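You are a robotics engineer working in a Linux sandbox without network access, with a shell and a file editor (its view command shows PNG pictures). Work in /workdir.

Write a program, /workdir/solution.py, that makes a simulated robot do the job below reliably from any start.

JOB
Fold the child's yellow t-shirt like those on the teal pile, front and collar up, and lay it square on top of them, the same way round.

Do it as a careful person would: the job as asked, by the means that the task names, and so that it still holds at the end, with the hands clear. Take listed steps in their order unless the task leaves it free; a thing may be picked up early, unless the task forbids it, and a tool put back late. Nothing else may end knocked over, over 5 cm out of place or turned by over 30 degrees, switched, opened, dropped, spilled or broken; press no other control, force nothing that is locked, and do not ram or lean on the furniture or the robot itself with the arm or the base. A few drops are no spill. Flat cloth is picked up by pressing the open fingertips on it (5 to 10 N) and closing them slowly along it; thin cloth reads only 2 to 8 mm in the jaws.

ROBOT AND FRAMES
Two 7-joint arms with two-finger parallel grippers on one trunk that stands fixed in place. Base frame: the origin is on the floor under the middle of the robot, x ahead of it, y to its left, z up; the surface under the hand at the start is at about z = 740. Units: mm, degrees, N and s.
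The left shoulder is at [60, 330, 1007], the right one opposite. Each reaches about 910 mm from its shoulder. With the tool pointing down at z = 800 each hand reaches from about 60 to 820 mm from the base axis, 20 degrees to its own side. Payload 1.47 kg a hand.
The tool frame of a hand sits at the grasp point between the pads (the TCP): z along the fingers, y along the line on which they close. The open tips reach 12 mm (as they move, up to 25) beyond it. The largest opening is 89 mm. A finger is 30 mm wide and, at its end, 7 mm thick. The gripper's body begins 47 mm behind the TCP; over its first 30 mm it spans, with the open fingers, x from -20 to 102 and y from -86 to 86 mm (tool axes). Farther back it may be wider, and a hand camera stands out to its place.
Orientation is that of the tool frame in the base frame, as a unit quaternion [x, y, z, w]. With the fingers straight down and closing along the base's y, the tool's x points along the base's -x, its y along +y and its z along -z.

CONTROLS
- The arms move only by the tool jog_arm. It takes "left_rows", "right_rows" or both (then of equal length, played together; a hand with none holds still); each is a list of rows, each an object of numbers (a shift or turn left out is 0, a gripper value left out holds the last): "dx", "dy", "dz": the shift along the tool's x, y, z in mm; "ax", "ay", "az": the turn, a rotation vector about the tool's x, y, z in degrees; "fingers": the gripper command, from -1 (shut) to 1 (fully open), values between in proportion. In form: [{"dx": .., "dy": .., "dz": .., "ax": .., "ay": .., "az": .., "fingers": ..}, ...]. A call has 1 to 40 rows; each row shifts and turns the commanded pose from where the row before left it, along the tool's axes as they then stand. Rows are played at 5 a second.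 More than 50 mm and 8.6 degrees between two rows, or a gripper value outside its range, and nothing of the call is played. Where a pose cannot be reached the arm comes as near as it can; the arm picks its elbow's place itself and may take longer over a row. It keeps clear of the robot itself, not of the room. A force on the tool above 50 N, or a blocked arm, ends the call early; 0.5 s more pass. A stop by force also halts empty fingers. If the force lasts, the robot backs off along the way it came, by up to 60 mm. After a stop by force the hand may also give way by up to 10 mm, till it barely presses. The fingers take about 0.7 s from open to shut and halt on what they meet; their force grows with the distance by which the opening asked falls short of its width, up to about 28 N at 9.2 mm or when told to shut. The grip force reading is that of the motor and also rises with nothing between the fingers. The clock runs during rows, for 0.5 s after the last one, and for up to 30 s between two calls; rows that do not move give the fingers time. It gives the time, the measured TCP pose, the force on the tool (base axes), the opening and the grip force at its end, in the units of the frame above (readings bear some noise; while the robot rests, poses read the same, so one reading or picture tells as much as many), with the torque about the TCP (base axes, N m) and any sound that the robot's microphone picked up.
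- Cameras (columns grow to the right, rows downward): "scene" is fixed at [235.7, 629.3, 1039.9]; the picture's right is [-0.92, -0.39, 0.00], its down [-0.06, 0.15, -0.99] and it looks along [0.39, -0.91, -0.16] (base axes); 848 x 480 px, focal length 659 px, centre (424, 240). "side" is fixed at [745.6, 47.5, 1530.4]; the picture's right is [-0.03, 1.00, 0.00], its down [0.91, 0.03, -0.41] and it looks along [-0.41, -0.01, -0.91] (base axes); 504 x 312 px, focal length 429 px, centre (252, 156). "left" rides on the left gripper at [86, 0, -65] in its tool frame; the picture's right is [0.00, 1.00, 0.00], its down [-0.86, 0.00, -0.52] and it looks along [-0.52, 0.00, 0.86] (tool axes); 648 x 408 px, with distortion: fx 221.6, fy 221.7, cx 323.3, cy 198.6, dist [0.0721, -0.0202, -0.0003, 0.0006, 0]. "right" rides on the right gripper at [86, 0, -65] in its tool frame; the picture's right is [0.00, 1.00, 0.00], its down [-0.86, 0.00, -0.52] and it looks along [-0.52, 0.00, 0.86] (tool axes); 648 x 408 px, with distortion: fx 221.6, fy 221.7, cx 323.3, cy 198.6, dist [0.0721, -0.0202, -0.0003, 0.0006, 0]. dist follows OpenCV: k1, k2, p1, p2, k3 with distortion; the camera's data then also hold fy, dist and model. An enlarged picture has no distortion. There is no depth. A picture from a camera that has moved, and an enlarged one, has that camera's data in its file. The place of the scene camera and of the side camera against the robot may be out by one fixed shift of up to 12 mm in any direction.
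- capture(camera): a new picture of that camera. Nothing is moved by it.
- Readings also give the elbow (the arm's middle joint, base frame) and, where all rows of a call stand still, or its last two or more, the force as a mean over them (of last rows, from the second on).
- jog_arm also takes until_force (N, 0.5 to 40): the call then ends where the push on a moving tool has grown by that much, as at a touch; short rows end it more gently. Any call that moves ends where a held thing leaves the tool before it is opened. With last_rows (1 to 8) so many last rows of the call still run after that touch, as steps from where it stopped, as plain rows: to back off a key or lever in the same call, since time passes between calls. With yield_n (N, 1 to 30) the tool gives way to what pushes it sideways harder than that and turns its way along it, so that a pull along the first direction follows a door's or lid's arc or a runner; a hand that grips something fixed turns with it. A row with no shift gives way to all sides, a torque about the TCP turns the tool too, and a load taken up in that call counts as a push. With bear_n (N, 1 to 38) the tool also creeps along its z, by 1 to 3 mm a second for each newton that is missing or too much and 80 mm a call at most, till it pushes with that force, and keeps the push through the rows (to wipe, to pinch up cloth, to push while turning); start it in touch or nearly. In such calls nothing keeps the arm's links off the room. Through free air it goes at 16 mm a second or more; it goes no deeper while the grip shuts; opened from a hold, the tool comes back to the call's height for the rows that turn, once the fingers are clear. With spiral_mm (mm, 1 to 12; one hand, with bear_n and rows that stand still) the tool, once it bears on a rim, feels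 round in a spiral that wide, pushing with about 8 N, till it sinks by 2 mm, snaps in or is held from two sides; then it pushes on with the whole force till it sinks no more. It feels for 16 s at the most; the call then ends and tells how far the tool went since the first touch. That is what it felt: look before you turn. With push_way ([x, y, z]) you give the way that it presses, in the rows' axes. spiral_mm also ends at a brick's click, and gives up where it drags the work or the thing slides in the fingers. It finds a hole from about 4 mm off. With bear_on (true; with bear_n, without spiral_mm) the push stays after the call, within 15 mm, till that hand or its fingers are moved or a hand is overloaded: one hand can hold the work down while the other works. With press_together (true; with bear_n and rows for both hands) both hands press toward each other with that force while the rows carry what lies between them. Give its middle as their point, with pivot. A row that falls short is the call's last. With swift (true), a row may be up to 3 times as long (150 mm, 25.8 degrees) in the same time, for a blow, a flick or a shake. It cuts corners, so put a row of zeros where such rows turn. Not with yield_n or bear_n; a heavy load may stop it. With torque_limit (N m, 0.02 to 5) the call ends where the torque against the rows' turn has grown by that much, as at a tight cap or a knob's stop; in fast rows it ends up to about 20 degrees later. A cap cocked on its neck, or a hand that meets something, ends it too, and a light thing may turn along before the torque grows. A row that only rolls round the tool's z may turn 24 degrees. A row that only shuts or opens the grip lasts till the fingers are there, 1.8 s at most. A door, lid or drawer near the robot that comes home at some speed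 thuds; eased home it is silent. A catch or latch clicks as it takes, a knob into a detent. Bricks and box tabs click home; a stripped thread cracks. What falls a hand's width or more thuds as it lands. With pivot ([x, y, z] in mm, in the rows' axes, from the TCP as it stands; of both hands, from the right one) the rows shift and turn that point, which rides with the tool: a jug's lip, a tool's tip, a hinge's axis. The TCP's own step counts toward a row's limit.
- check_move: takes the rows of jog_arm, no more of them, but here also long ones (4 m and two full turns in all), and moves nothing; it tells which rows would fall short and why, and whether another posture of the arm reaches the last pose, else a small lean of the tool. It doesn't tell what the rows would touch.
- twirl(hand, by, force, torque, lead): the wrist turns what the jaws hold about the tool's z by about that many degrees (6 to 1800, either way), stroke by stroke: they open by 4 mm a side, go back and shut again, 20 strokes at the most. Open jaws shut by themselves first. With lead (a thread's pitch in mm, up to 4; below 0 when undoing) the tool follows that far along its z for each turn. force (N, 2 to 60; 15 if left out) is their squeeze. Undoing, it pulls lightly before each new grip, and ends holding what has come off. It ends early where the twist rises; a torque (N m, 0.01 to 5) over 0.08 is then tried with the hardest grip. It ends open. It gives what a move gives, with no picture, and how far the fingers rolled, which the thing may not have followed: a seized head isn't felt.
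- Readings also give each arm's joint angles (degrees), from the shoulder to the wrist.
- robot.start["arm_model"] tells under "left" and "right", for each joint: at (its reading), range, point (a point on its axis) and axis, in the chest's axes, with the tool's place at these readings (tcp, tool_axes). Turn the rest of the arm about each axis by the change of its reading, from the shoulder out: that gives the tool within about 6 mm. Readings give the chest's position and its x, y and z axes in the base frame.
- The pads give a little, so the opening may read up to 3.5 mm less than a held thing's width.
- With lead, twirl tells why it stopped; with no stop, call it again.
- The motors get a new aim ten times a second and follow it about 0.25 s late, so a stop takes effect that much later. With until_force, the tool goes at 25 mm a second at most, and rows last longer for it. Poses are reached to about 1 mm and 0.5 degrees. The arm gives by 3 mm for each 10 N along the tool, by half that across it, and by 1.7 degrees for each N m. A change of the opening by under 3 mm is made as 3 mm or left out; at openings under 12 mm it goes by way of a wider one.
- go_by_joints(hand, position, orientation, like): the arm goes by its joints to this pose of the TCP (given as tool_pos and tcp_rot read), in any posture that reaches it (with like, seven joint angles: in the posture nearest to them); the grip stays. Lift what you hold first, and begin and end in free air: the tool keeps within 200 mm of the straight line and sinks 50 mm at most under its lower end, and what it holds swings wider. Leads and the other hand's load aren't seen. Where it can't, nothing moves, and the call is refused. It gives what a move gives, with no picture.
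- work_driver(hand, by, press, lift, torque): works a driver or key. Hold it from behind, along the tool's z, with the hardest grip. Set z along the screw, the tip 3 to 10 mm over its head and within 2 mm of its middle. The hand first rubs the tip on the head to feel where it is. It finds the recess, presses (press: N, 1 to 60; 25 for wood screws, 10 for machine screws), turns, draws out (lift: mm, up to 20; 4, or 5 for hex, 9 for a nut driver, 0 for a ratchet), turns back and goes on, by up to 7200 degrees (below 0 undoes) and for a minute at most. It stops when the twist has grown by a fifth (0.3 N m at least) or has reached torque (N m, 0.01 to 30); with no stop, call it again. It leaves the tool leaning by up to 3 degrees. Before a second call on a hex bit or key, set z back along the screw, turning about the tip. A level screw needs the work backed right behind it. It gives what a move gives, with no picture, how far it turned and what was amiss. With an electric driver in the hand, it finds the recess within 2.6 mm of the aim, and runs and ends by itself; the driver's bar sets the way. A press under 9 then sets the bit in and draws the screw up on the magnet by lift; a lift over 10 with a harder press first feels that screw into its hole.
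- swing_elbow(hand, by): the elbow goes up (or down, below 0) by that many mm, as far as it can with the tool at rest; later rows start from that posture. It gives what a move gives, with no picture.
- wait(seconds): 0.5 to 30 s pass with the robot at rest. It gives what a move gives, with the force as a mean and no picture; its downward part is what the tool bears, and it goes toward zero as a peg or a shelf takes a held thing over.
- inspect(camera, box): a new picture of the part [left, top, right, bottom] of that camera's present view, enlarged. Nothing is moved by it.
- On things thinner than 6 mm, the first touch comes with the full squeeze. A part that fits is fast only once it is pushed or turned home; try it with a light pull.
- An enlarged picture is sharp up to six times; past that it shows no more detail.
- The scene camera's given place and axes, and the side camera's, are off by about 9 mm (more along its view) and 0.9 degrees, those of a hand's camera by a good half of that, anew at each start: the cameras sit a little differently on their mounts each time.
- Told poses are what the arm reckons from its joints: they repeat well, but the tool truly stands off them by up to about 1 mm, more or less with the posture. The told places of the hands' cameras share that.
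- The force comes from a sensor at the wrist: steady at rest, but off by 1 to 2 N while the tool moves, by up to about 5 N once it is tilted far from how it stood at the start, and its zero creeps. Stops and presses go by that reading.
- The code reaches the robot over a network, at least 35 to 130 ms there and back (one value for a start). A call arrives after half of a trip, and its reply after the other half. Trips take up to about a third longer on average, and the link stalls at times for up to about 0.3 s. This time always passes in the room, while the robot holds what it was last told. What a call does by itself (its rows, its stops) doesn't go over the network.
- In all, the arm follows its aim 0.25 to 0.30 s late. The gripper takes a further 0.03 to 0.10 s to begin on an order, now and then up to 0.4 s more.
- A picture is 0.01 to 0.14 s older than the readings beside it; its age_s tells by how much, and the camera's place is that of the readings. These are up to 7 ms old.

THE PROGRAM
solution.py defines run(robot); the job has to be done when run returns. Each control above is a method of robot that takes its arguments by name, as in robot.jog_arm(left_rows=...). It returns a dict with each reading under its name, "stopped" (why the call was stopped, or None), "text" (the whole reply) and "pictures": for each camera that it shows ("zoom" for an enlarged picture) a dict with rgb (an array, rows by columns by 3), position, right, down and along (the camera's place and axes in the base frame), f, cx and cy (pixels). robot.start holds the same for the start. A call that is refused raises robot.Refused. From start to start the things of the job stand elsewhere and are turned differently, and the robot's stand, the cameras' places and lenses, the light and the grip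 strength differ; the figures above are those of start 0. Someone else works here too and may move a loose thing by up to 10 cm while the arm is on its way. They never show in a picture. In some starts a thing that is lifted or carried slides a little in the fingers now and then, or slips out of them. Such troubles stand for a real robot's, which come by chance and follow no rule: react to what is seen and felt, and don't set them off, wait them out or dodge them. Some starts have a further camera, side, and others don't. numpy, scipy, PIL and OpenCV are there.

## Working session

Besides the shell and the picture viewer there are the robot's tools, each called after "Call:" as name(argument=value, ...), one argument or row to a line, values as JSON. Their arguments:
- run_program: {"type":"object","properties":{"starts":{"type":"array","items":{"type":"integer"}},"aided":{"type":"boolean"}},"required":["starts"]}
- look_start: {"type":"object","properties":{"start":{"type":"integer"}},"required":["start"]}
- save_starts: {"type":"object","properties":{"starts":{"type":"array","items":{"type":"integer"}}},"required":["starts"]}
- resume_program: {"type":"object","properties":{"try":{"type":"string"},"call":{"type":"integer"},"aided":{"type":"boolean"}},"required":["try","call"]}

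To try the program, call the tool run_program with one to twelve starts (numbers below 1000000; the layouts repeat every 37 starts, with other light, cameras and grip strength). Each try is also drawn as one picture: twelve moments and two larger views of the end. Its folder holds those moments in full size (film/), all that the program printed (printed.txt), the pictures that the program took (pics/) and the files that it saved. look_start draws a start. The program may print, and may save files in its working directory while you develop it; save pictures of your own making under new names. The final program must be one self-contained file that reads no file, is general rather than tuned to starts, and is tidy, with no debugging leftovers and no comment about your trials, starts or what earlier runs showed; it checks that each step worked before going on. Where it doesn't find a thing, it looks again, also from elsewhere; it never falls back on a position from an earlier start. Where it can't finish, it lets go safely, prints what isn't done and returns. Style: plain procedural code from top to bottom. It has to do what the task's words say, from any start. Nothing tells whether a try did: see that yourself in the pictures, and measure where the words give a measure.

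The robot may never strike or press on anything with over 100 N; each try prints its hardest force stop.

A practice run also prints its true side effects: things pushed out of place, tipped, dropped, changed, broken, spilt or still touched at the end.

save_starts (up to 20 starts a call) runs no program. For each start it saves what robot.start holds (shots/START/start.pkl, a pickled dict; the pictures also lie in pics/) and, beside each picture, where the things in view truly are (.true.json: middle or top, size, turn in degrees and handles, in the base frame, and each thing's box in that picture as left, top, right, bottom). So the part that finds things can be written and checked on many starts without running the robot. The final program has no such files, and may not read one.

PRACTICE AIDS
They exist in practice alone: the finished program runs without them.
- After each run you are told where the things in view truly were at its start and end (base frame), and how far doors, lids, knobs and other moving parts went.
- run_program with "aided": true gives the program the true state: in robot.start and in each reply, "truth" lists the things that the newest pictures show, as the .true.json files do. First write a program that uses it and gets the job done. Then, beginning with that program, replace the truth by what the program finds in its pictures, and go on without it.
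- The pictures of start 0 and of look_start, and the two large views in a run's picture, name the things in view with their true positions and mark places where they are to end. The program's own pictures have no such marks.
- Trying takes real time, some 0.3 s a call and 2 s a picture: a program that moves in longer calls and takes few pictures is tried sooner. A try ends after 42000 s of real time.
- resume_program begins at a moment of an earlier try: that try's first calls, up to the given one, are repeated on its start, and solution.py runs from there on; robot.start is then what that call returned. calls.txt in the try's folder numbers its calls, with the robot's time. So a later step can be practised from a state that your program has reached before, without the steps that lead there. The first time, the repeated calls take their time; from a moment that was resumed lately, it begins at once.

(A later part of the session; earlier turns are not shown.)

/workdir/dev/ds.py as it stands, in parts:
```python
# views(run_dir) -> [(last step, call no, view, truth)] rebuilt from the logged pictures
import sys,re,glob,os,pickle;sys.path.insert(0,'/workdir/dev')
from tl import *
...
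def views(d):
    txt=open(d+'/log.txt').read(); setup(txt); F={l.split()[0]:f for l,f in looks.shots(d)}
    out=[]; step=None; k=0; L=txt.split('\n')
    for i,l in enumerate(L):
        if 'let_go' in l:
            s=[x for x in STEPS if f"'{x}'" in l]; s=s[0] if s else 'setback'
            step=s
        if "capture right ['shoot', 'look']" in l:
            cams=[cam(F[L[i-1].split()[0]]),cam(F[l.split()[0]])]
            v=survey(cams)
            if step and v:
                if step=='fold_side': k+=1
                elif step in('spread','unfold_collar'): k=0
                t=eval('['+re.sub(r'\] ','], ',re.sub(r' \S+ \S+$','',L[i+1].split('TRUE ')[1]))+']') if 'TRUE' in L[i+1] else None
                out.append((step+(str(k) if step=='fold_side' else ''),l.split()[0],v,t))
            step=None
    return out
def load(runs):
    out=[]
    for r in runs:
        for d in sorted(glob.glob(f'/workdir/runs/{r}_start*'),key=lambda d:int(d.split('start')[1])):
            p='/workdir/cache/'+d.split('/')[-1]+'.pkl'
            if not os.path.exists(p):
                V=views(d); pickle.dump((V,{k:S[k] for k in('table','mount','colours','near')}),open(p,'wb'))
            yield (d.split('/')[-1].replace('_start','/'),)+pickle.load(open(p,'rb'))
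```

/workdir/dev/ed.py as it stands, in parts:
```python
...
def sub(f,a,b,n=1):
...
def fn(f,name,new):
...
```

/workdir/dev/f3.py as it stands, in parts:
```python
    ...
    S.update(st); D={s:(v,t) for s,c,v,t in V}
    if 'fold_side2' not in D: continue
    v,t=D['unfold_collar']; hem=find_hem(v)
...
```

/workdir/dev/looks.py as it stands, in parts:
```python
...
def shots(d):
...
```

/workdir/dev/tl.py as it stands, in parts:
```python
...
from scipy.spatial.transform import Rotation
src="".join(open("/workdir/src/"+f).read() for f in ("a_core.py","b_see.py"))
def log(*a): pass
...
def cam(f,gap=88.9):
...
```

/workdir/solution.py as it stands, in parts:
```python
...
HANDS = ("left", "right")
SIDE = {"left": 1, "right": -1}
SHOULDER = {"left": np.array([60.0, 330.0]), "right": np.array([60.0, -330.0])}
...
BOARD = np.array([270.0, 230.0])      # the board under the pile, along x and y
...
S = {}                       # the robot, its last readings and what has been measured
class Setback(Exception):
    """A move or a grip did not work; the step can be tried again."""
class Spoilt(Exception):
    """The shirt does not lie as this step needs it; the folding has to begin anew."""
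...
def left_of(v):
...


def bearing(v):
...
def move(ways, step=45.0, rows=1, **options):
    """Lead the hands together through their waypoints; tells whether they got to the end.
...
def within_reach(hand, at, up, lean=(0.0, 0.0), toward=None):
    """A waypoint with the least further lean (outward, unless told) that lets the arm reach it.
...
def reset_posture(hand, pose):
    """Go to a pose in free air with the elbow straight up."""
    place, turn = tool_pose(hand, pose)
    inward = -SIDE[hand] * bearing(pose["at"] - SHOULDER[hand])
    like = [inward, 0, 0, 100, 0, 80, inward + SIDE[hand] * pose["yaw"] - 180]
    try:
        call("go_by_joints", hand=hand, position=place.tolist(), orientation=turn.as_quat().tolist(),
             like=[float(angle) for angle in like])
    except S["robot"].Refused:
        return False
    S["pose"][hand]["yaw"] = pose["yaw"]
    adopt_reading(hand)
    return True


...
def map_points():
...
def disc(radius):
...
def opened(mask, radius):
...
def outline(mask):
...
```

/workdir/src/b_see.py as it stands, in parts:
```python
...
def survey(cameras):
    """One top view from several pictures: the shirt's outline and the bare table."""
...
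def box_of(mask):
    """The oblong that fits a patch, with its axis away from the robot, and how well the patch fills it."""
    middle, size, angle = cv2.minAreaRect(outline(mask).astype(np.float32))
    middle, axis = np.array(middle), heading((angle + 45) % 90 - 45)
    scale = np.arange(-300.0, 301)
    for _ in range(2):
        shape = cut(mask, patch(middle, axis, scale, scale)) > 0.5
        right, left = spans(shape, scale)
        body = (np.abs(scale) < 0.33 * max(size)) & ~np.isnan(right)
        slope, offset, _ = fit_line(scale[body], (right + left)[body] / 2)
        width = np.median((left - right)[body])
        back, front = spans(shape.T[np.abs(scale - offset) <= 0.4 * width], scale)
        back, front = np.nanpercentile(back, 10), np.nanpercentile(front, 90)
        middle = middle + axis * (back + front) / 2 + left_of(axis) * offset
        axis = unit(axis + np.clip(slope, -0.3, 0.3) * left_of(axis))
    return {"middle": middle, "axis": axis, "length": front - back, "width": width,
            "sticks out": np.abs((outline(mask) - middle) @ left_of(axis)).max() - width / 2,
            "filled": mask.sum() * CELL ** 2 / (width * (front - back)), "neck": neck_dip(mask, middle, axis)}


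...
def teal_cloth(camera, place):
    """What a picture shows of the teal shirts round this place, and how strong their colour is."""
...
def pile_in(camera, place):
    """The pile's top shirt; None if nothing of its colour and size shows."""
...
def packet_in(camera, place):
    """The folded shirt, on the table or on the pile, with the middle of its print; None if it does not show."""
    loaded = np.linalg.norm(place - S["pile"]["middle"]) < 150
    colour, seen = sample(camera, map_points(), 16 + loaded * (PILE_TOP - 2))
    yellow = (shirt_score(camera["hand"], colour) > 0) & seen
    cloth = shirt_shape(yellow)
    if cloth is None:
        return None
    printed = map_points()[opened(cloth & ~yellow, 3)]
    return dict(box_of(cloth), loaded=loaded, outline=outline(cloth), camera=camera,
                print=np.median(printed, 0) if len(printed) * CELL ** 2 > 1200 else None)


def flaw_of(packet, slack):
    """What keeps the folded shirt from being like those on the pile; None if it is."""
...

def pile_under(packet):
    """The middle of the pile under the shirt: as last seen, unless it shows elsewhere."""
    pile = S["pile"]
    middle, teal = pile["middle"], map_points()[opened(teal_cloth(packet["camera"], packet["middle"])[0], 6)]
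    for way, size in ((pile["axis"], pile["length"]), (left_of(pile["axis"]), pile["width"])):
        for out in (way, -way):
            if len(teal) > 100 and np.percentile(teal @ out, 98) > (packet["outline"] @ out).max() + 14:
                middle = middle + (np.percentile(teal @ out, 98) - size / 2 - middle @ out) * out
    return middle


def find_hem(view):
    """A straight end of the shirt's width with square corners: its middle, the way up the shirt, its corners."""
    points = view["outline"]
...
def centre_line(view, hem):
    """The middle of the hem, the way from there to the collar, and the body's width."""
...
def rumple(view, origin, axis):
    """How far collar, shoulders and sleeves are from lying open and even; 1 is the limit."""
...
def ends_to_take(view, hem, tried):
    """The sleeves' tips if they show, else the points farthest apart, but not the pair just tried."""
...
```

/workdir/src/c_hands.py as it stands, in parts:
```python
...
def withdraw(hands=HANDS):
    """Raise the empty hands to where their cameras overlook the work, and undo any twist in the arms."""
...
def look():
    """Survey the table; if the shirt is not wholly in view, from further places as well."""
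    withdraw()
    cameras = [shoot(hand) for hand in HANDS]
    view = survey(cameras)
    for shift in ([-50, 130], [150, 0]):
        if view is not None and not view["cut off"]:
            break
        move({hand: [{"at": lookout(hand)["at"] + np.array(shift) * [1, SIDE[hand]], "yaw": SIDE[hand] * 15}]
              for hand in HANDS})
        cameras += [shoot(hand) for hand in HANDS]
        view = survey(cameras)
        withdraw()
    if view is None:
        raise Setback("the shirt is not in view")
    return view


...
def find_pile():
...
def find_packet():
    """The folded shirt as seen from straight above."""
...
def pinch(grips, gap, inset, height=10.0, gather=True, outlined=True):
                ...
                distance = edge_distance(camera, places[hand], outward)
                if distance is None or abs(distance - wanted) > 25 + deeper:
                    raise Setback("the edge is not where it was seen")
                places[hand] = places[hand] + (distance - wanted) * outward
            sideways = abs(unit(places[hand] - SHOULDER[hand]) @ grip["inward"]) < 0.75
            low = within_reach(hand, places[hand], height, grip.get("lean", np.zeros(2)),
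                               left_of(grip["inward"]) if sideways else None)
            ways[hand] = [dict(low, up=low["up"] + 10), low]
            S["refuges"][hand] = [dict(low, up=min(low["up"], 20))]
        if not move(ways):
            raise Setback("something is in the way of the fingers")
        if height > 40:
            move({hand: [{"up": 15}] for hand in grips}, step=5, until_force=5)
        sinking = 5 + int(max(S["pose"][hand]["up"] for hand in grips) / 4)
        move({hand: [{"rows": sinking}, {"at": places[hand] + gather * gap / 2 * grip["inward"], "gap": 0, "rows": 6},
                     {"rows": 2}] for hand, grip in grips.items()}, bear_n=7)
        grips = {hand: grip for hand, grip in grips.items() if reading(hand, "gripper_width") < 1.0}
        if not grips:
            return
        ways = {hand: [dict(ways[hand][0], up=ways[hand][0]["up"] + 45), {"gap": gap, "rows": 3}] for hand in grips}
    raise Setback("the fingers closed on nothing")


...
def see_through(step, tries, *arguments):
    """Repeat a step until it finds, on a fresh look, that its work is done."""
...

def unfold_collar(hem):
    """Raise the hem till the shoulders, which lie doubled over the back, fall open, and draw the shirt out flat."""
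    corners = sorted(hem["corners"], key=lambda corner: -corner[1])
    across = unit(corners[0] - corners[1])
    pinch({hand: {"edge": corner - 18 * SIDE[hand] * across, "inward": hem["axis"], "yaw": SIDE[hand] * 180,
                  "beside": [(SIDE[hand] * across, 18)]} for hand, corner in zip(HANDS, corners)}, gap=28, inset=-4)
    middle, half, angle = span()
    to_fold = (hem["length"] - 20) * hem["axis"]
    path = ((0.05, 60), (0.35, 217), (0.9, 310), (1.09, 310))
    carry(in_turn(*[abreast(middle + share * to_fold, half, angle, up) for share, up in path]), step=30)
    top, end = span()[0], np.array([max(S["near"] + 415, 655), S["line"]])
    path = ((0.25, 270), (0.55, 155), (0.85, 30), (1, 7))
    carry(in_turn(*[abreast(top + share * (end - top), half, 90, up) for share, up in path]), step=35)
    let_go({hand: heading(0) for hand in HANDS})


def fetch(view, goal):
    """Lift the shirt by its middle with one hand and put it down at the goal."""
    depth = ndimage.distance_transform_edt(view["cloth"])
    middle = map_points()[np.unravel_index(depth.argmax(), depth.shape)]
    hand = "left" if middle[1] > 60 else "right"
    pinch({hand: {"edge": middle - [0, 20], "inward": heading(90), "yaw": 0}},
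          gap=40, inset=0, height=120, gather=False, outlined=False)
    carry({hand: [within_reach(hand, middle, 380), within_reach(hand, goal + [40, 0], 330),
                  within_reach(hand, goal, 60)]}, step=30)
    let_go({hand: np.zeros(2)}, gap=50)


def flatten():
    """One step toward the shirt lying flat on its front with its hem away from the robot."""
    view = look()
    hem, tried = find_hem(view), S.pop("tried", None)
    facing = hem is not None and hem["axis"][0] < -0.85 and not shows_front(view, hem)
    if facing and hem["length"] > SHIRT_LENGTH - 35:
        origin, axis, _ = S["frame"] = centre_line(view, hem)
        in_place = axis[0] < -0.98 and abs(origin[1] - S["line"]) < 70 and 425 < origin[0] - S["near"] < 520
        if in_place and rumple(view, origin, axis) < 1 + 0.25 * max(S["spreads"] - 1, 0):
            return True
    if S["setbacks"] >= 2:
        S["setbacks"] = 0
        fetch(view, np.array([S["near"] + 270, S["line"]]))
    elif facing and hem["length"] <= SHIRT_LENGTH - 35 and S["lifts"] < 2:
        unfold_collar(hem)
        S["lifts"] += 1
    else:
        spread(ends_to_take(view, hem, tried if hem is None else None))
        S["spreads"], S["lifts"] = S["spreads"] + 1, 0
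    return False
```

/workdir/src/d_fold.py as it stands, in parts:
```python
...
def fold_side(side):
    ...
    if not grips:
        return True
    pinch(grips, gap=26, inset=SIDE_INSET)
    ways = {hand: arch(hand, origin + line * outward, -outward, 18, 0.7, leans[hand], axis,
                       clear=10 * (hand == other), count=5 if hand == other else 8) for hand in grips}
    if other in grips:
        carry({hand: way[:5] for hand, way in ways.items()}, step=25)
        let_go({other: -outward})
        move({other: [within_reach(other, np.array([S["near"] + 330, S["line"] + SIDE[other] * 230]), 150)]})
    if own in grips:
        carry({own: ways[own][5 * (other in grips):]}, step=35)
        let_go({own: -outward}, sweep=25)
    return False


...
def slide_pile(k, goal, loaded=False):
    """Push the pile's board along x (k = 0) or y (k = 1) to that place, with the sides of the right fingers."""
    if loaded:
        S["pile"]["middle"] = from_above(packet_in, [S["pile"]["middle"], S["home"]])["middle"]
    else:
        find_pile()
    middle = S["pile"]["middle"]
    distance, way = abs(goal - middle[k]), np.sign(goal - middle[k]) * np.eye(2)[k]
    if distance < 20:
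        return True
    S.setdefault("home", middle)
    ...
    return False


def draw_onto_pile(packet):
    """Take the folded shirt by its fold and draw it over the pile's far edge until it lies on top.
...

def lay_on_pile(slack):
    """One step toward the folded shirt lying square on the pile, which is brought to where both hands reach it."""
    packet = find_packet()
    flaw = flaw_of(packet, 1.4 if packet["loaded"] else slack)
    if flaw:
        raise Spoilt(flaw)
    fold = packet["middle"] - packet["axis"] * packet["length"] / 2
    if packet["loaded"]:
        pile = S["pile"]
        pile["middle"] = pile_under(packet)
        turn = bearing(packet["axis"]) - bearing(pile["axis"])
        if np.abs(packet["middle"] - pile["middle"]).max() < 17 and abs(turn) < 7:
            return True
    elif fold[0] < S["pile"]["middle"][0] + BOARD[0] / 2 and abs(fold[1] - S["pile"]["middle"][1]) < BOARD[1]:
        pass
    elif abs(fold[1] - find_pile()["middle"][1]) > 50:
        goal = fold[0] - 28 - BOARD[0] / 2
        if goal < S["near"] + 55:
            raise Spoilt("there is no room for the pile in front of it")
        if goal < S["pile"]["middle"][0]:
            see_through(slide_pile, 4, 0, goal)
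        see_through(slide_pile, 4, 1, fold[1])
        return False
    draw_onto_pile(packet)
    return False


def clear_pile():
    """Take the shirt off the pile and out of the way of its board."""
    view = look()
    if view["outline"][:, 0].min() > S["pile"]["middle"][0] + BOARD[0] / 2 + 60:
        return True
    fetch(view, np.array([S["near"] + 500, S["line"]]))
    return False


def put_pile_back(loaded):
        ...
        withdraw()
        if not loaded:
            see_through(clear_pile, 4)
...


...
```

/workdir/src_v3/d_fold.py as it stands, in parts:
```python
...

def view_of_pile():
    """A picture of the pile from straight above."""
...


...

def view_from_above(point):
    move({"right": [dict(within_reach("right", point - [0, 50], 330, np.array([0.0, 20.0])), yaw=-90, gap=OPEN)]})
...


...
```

```bash
cd /workdir && cat > /tmp/ed2.py <<'E'
import sys;sys.path.insert(0,'/workdir/dev')
from ed import *
sub('c_hands.py','''            S["refuges"][hand] = [dict(low, up=min(low["up"], 20))]
''','')
sub('c_hands.py','''        grips = {hand: grip for hand, grip in grips.items() if reading''','''        for hand in grips:
            pose = S["pose"][hand]
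            S["refuges"][hand] = [{"at": pose["at"], "up": pose["up"] + 5, "lean": pose["lean"]}]
        grips = {hand: grip for hand, grip in grips.items() if reading''')
sub('c_hands.py','''tried if hem is None else None''','tried')
sub('c_hands.py','425 < origin','400 < origin')
sub('c_hands.py','''    carry({hand: [within_reach(hand, middle, 380), within_reach(hand, goal + [40, 0], 330),
                  within_reach(hand, goal, 60)]}, step=30)''','''    goal = goal + [0, SIDE[hand] * 40]
    carry({hand: [within_reach(hand, place, up) for place, up in ((middle, 380), (goal, 330), (goal, 60))]}, step=30)''')
sub('d_fold.py','''        move({other: [within''','''        carry({other: [within''')
sub('d_fold.py','''    if distance < 20:
        return True''','''    under_shoulder = way[0] > 0 and middle[1] < SHOULDER["right"][1] + 130
    if distance < 20 or under_shoulder:
        return True''')
fn('d_fold.py','lay_on_pile','''
def lay_on_pile(slack):
    """One step toward the folded shirt lying square on the pile, which is brought to where both hands reach it."""
    packet, pile = find_packet(), S["pile"]
    flaw = flaw_of(packet, 1.4 if "home" in S else slack)
    if flaw:
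        raise Spoilt(flaw)
    fold = packet["middle"] - packet["axis"] * packet["length"] / 2
    if packet["loaded"]:
        pile["middle"] = pile_under(packet)
        turn = bearing(packet["axis"]) - bearing(pile["axis"])
        if np.abs(packet["middle"] - pile["middle"]).max() < 17 and abs(turn) < 7:
            return True
    apart = fold[0] - pile["middle"][0] > BOARD[0] / 2 or fold[1] - pile["middle"][1] > BOARD[1]
    if apart and abs(fold[1] - find_pile()["middle"][1]) > 50:
        front = fold[0] - 28 - BOARD[0] / 2
        if front < S["near"] + 55:
            raise Spoilt("there is no room for the pile in front of it")
        if front < S["pile"]["middle"][0]:
            see_through(slide_pile, 4, 0, front)
        see_through(slide_pile, 4, 1, fold[1])
    else:
        draw_onto_pile(packet)
    return False
''')
fn('d_fold.py','clear_pile','''
def clear_pile():
    """Take the shirt off the pile and out of the way of its board."""
    fetch(look(), np.array([S["near"] + 490, S["line"]]))
    return look()["outline"][:, 0].min() > S["pile"]["middle"][0] + BOARD[0] / 2
''')
sub('d_fold.py','''        withdraw()
        if not loaded''','''        if not loaded''')
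sub('b_see.py','outline=outline(cloth), camera=camera','cloth=cloth, camera=camera')
fn('b_see.py','pile_under','''
def pile_under(packet):
    """The middle of the pile under the shirt: as last seen, unless it shows elsewhere."""
    pile, rim = S["pile"], outline(packet["cloth"])
    labels, _ = ndimage.label(opened(teal_cloth(packet["camera"], packet["middle"])[0], 6))
    adjoining = np.isin(labels, labels[ndimage.binary_dilation(packet["cloth"], disc(12))]) & (labels > 0)
    middle, teal = pile["middle"], map_points()[adjoining]
    for way, size in ((pile["axis"], pile["length"]), (left_of(pile["axis"]), pile["width"])):
        for out in (way, -way):
            if len(teal) > 100 and np.percentile(teal @ out, 98) > (rim @ out).max() + 14:
                middle = middle + (np.percentile(teal @ out, 98) - size / 2 - middle @ out) * out
    return middle
''')
E
python /tmp/ed2.py; cat > dev/wrap.py <<'E'


# ---- dev
import time as _time, builtins as _b, inspect as _i, traceback as _tb
SIDE_INSET=3; LIMIT=900; INJECT=[]; _count={}
def _f(x):
    if isinstance(x, dict): return "{" + ", ".join(f"{k}: {_f(v)}" for k, v in x.items() if k not in ("cloth","camera","corners")) + "}"
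    if isinstance(x, (list, tuple)): return "[" + ", ".join(_f(v) for v in x) + "]"
    if isinstance(x, np.ndarray) and x.ndim: return "[" + " ".join(_f(float(v)) for v in x.ravel()) + "]"
    if isinstance(x, (float, np.floating, np.ndarray)): return f"{float(x):.3f}" if abs(x) < 1.01 else f"{float(x):.1f}"
    return str(x)
def log(*a):
    with open("log.txt", "a") as f: _b.print(*[_f(x) for x in a], file=f)
def print(*a):
    _b.print(*a); log("PRINT", *a)
class _Over(BaseException): pass
_call = call
_n = [0]
def _who():
    return [f.function for f in _i.stack(0)[2:12] if f.function not in ("move", "<listcomp>", "<dictcomp>", "<genexpr>", "carry", "go", "_w", "see_through")][:2]
def call(name, **arguments):
    who = _who()
    try:
        r = _call(name, **arguments)
    except S["robot"].Refused as e:
        log("REFUSED", name, e)
        raise
    _n[0] += 1
    R = S["read"]
    if name in ("capture", "inspect"):
        log(f"#{_n[0]} {name} {arguments['camera']} {who} gap", R.get(arguments['camera'] + "_gripper_width"))
    else:
        log(f"#{_n[0]} t={R['clock']} {name} {who}", *[f"{h[0].upper()} {R[h + '_tool_pos']} w{R[h + '_gripper_width']} F{R[h + '_wrist_force']}" for h in HANDS if h + "_rows" in arguments or arguments.get("hand") == h], r.get("stopped") or "")
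        for l in r["text"].split("\n"):
            if "out of reach" in l or "short by" in l or "clear of" in l or "sound" in l: log("   !!", l[:240])
    t = r.get("truth")
    if t and name == "capture" and arguments["camera"] == "right":
        for x in (t["things"] if isinstance(t, dict) else t):
            if "yellow" in x["name"]: log("   TRUE", x["centre"], x.get("own_corners"), x.get("neck"), x.get("lies_open"), x.get("top_z"))
            elif "from_above" in who: log("   TRUE", x["name"][:11], x["centre"], x["yaw"])
    if R["clock"] > LIMIT: raise _Over
    return r
def _spy(name, after=None, before=None):
    f = globals()[name]
    def _w(*a, **k):
        if before: before(*a, **k)
        r = f(*a, **k)
        if after: after(r, *a, **k)
        return r
    _w.__name__ = name
    globals()[name] = _w
for _k in ("find_hem", "rumple", "centre_line", "pile_in", "packet_in", "flaw_of", "pile_under", "edge_distance", "faces_robot", "ends_to_take", "shows_front"):
    _spy(_k, lambda r, *a, _k=_k, **k: log("=", _k, r))
_spy("box_of", lambda r, *a: log("= strip", r) if _who()[-1:] == ["fold_in_half"] or "fold_in_half" in [f.function for f in _i.stack(0)[:4]] else None)
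_spy("gauge", lambda r, hand, view: log("gauge", hand, r, r, S["mount"][hand], S["table"][hand]))
_spy("prepare", lambda r: log("= near", S["near"], S["line"], S["size"]))
for _k in ("spread", "change_hands", "unfold_collar", "fetch", "draw_onto_pile", "set_down"):
    _spy(_k, before=lambda *a, _k=_k, **k: log("STEP", _k))
_spy("pinch", before=lambda grips, **k: log("STEP pinch", _who()[-1:], list(grips)))
_spy("put_pile_back", before=lambda loaded: call("capture", camera="scene"))
_carry = carry
def carry(ways, **options):
    """INJECT: (step, which carry of it, waypoints done first, hands that lose the cloth)"""
    step = _i.stack(0)[1].function
    _count[step] = _count.get(step, 0) + 1
    for s, k, n, hands in INJECT:
        if s == step and k == _count[step]:
            for hand, way in ways.items():
                if way[-1].get("up", np.inf) < 75: S["refuges"][hand].append(way[-1])
            move({h: w[:n] for h, w in ways.items()}, **options)
            log("INJECT", s, k, n, hands)
            move({h: [{"gap": 22, "rows": 2}, {"rows": 3}, {"up": S["pose"][h]["up"] + 30}, {"gap": 0, "rows": 4}] for h in hands})
            raise Setback("injected slip")
    return _carry(ways, **options)
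_run = run
def run(robot):
    key = round(robot.start["left_tool_pos"][0] + robot.start["right_tool_pos"][1], 1)
    globals().update(VARIANTS.get(STARTS.get(key), {}))
    log("start", STARTS.get(key), VARIANTS.get(STARTS.get(key)))
    t0 = _time.time()
    try: _run(robot)
    except _Over: print("OVER")
    except Exception: log("CRASH", _tb.format_exc()); raise
    log("wall", _time.time() - t0)

E
echo "" > dev/v0.py; python dev/build.py dev/v0.py; cat > dev/undef.py <<'E'
import ast,builtins,sys
src=open('/workdir/solution.py').read().split('# ---- dev')[0]; t=ast.parse(src)
defined=set(dir(builtins))
for n in ast.walk(t):
    if isinstance(n,(ast.FunctionDef,ast.ClassDef)): defined.add(n.name)
    elif isinstance(n,ast.Name) and isinstance(n.ctx,ast.Store): defined.add(n.id)
    elif isinstance(n,ast.arg): defined.add(n.arg)
    elif isinstance(n,ast.alias): defined.add(n.asname or n.name)
    elif isinstance(n,ast.ExceptHandler) and n.name: defined.add(n.name)
used={n.id for n in ast.walk(t) if isinstance(n,ast.Name) and isinstance(n.ctx,ast.Load)}
print('undefined',used-defined,'unused',{n.name for n in t.body if isinstance(n,ast.FunctionDef)}-used,'long',[i+1 for i,l in enumerate(src.split('\n')) if len(l)>120], len(src.split('\n')))
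E
python dev/undef.py
cat > dev/f4.py <<'E'
import sys;sys.path.insert(0,'/workdir/dev')
from ds import *
np.set_printoptions(precision=0,suppress=True,linewidth=200)
for n,V,st in load(['012','013','014']):
    S.update(st); s=n
    for k,c,v,t in V:
        v=survey(v['cameras']); hem=find_hem(v); e=ends_to_take(v,hem,None); ends_to_take(v,None,e); b=box_of(v['cloth'])
        if k=='unfold_collar' and hem: o,a,w=centre_line(v,hem); s+=' rumple %.2f x %.0f'%(rumple(v,o,a),o[0]-S['near'])
        if k=='fold_side2': s+=' strip %.0f %.0f out %.0f'%(b['length'],b['width'],b['sticks out'])
        if k=='spread': s+=' hem %s'%(hem and round(hem['length']))
    d='/workdir/runs/'+n.replace('/','_start'); L=looks.shots(d); txt=open(d+'/log.txt').read()
    A=[f for l,f in L if 'view_from_above' in l]; P=[f for l,f in L if 'view_of_pile' in l]
    if len(P)>2 and n[:3]=='014':
        S.pop('teal',None); pl=lambda f:cam(f)['position'][:2]
        pile_in(cam(P[0]),pl(P[0])); S['pile']=p=pile_in(cam(P[1]),pl(P[1])); S['size']=(p['width']+8,p['length']+1)
        a=packet_in(cam(A[0]),pl(A[0])+[60,0]); b=packet_in(cam(P[2]),pl(P[2]))
        s+=f" | {a['loaded']} {flaw_of(a,1)} | {b['loaded']} {flaw_of(b,1.4)} {pile_under(b)-p['middle']}"
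    print(s)
E
python dev/f4.py
```

```text
undefined {'SIDE_INSET'} unused {'run'} long [131, 440, 748, 749, 793, 833, 1026] 1112
012/0 hem 278 rumple 0.95 x 454
012/1 hem 287 rumple 0.68 x 456
012/2 hem 288 rumple 1.53 x 457
012/3 hem 301 rumple 0.26 x 465
012/7 hem 289 rumple 0.41 x 452
012/9 hem 280 rumple 1.09 x 458
012/13 hem None
012/20 hem 283 rumple 2.59 x 449
012/21 hem 295 rumple 1.84 x 451
012/23 hem 289 rumple 0.53 x 458
012/25 hem 289 rumple 0.32 x 447
012/30 hem 284 rumple 5.36 x 439
013/0 hem 276 rumple 0.32 x 466 strip 414 177 out 2
013/1 hem 290 rumple 0.21 x 472 strip 436 173 out 5
013/2 hem 289 rumple 0.29 x 447
013/3 hem 295 rumple 0.79 x 482 strip 431 171 out 5
013/7 hem 285 rumple 0.42 x 472 strip 435 178 out 8
013/9 hem 278 rumple 0.50 x 450
013/13 hem 282 rumple 0.58 x 467 strip 426 173 out 11
013/20 hem 285 rumple 0.18 x 447 strip 425 173 out 2
013/21 hem 293 rumple 0.69 x 438 strip 431 177 out 5
013/23 hem 285 rumple 0.21 x 442 strip 431 173 out 2
013/25 hem 290 rumple 0.32 x 439 strip 427 182 out 7
013/30 hem 287 rumple 0.42 x 435 strip 427 169 out 4
014/0 hem 286 rumple 0.67 x 456 strip 419 173 out 3 | False None | True None [0. 0.]
014/1 hem 291 rumple 0.58 x 463 strip 430 161 out 5 | False None | True None [0. 0.]
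014/2 hem 286 rumple 1.21 x 436 strip 435 188 out 7 | False None | True it is not of the pile's size [0. 0.]
014/3 rumple 0.21 x 464 strip 438 165 out 4 | False None | True None [0. 0.]
014/7 hem 293 rumple 0.58 x 469 strip 438 171 out 4 | False None | True None [0. 0.]
014/9 hem 283 rumple 0.26 x 434 strip 429 173 out 2 | False None | True None [0. 0.]
014/13 hem 283 rumple 0.53 x 454 strip 425 155 out 4 | False it is not of the pile's size | True None [0. 0.]
014/20 hem 280 rumple 0.17 x 425 strip 427 183 out 2 | False None | True None [-32.  -1.]
014/21 hem 290 rumple 0.17 x 426 strip 430 164 out 3
014/23 hem 285 rumple 0.53 x 437 strip 436 169 out 1 | False None | True None [0. 0.]
014/25 hem 286 rumple 1.16 x 425 strip 424 187 out 2 | False its collar is not in the middle | True None [0. 0.]
014/30 hem 289 rumple 0.53 x 424 strip 424 159 out 2 | False None | True None [0. 0.]
```

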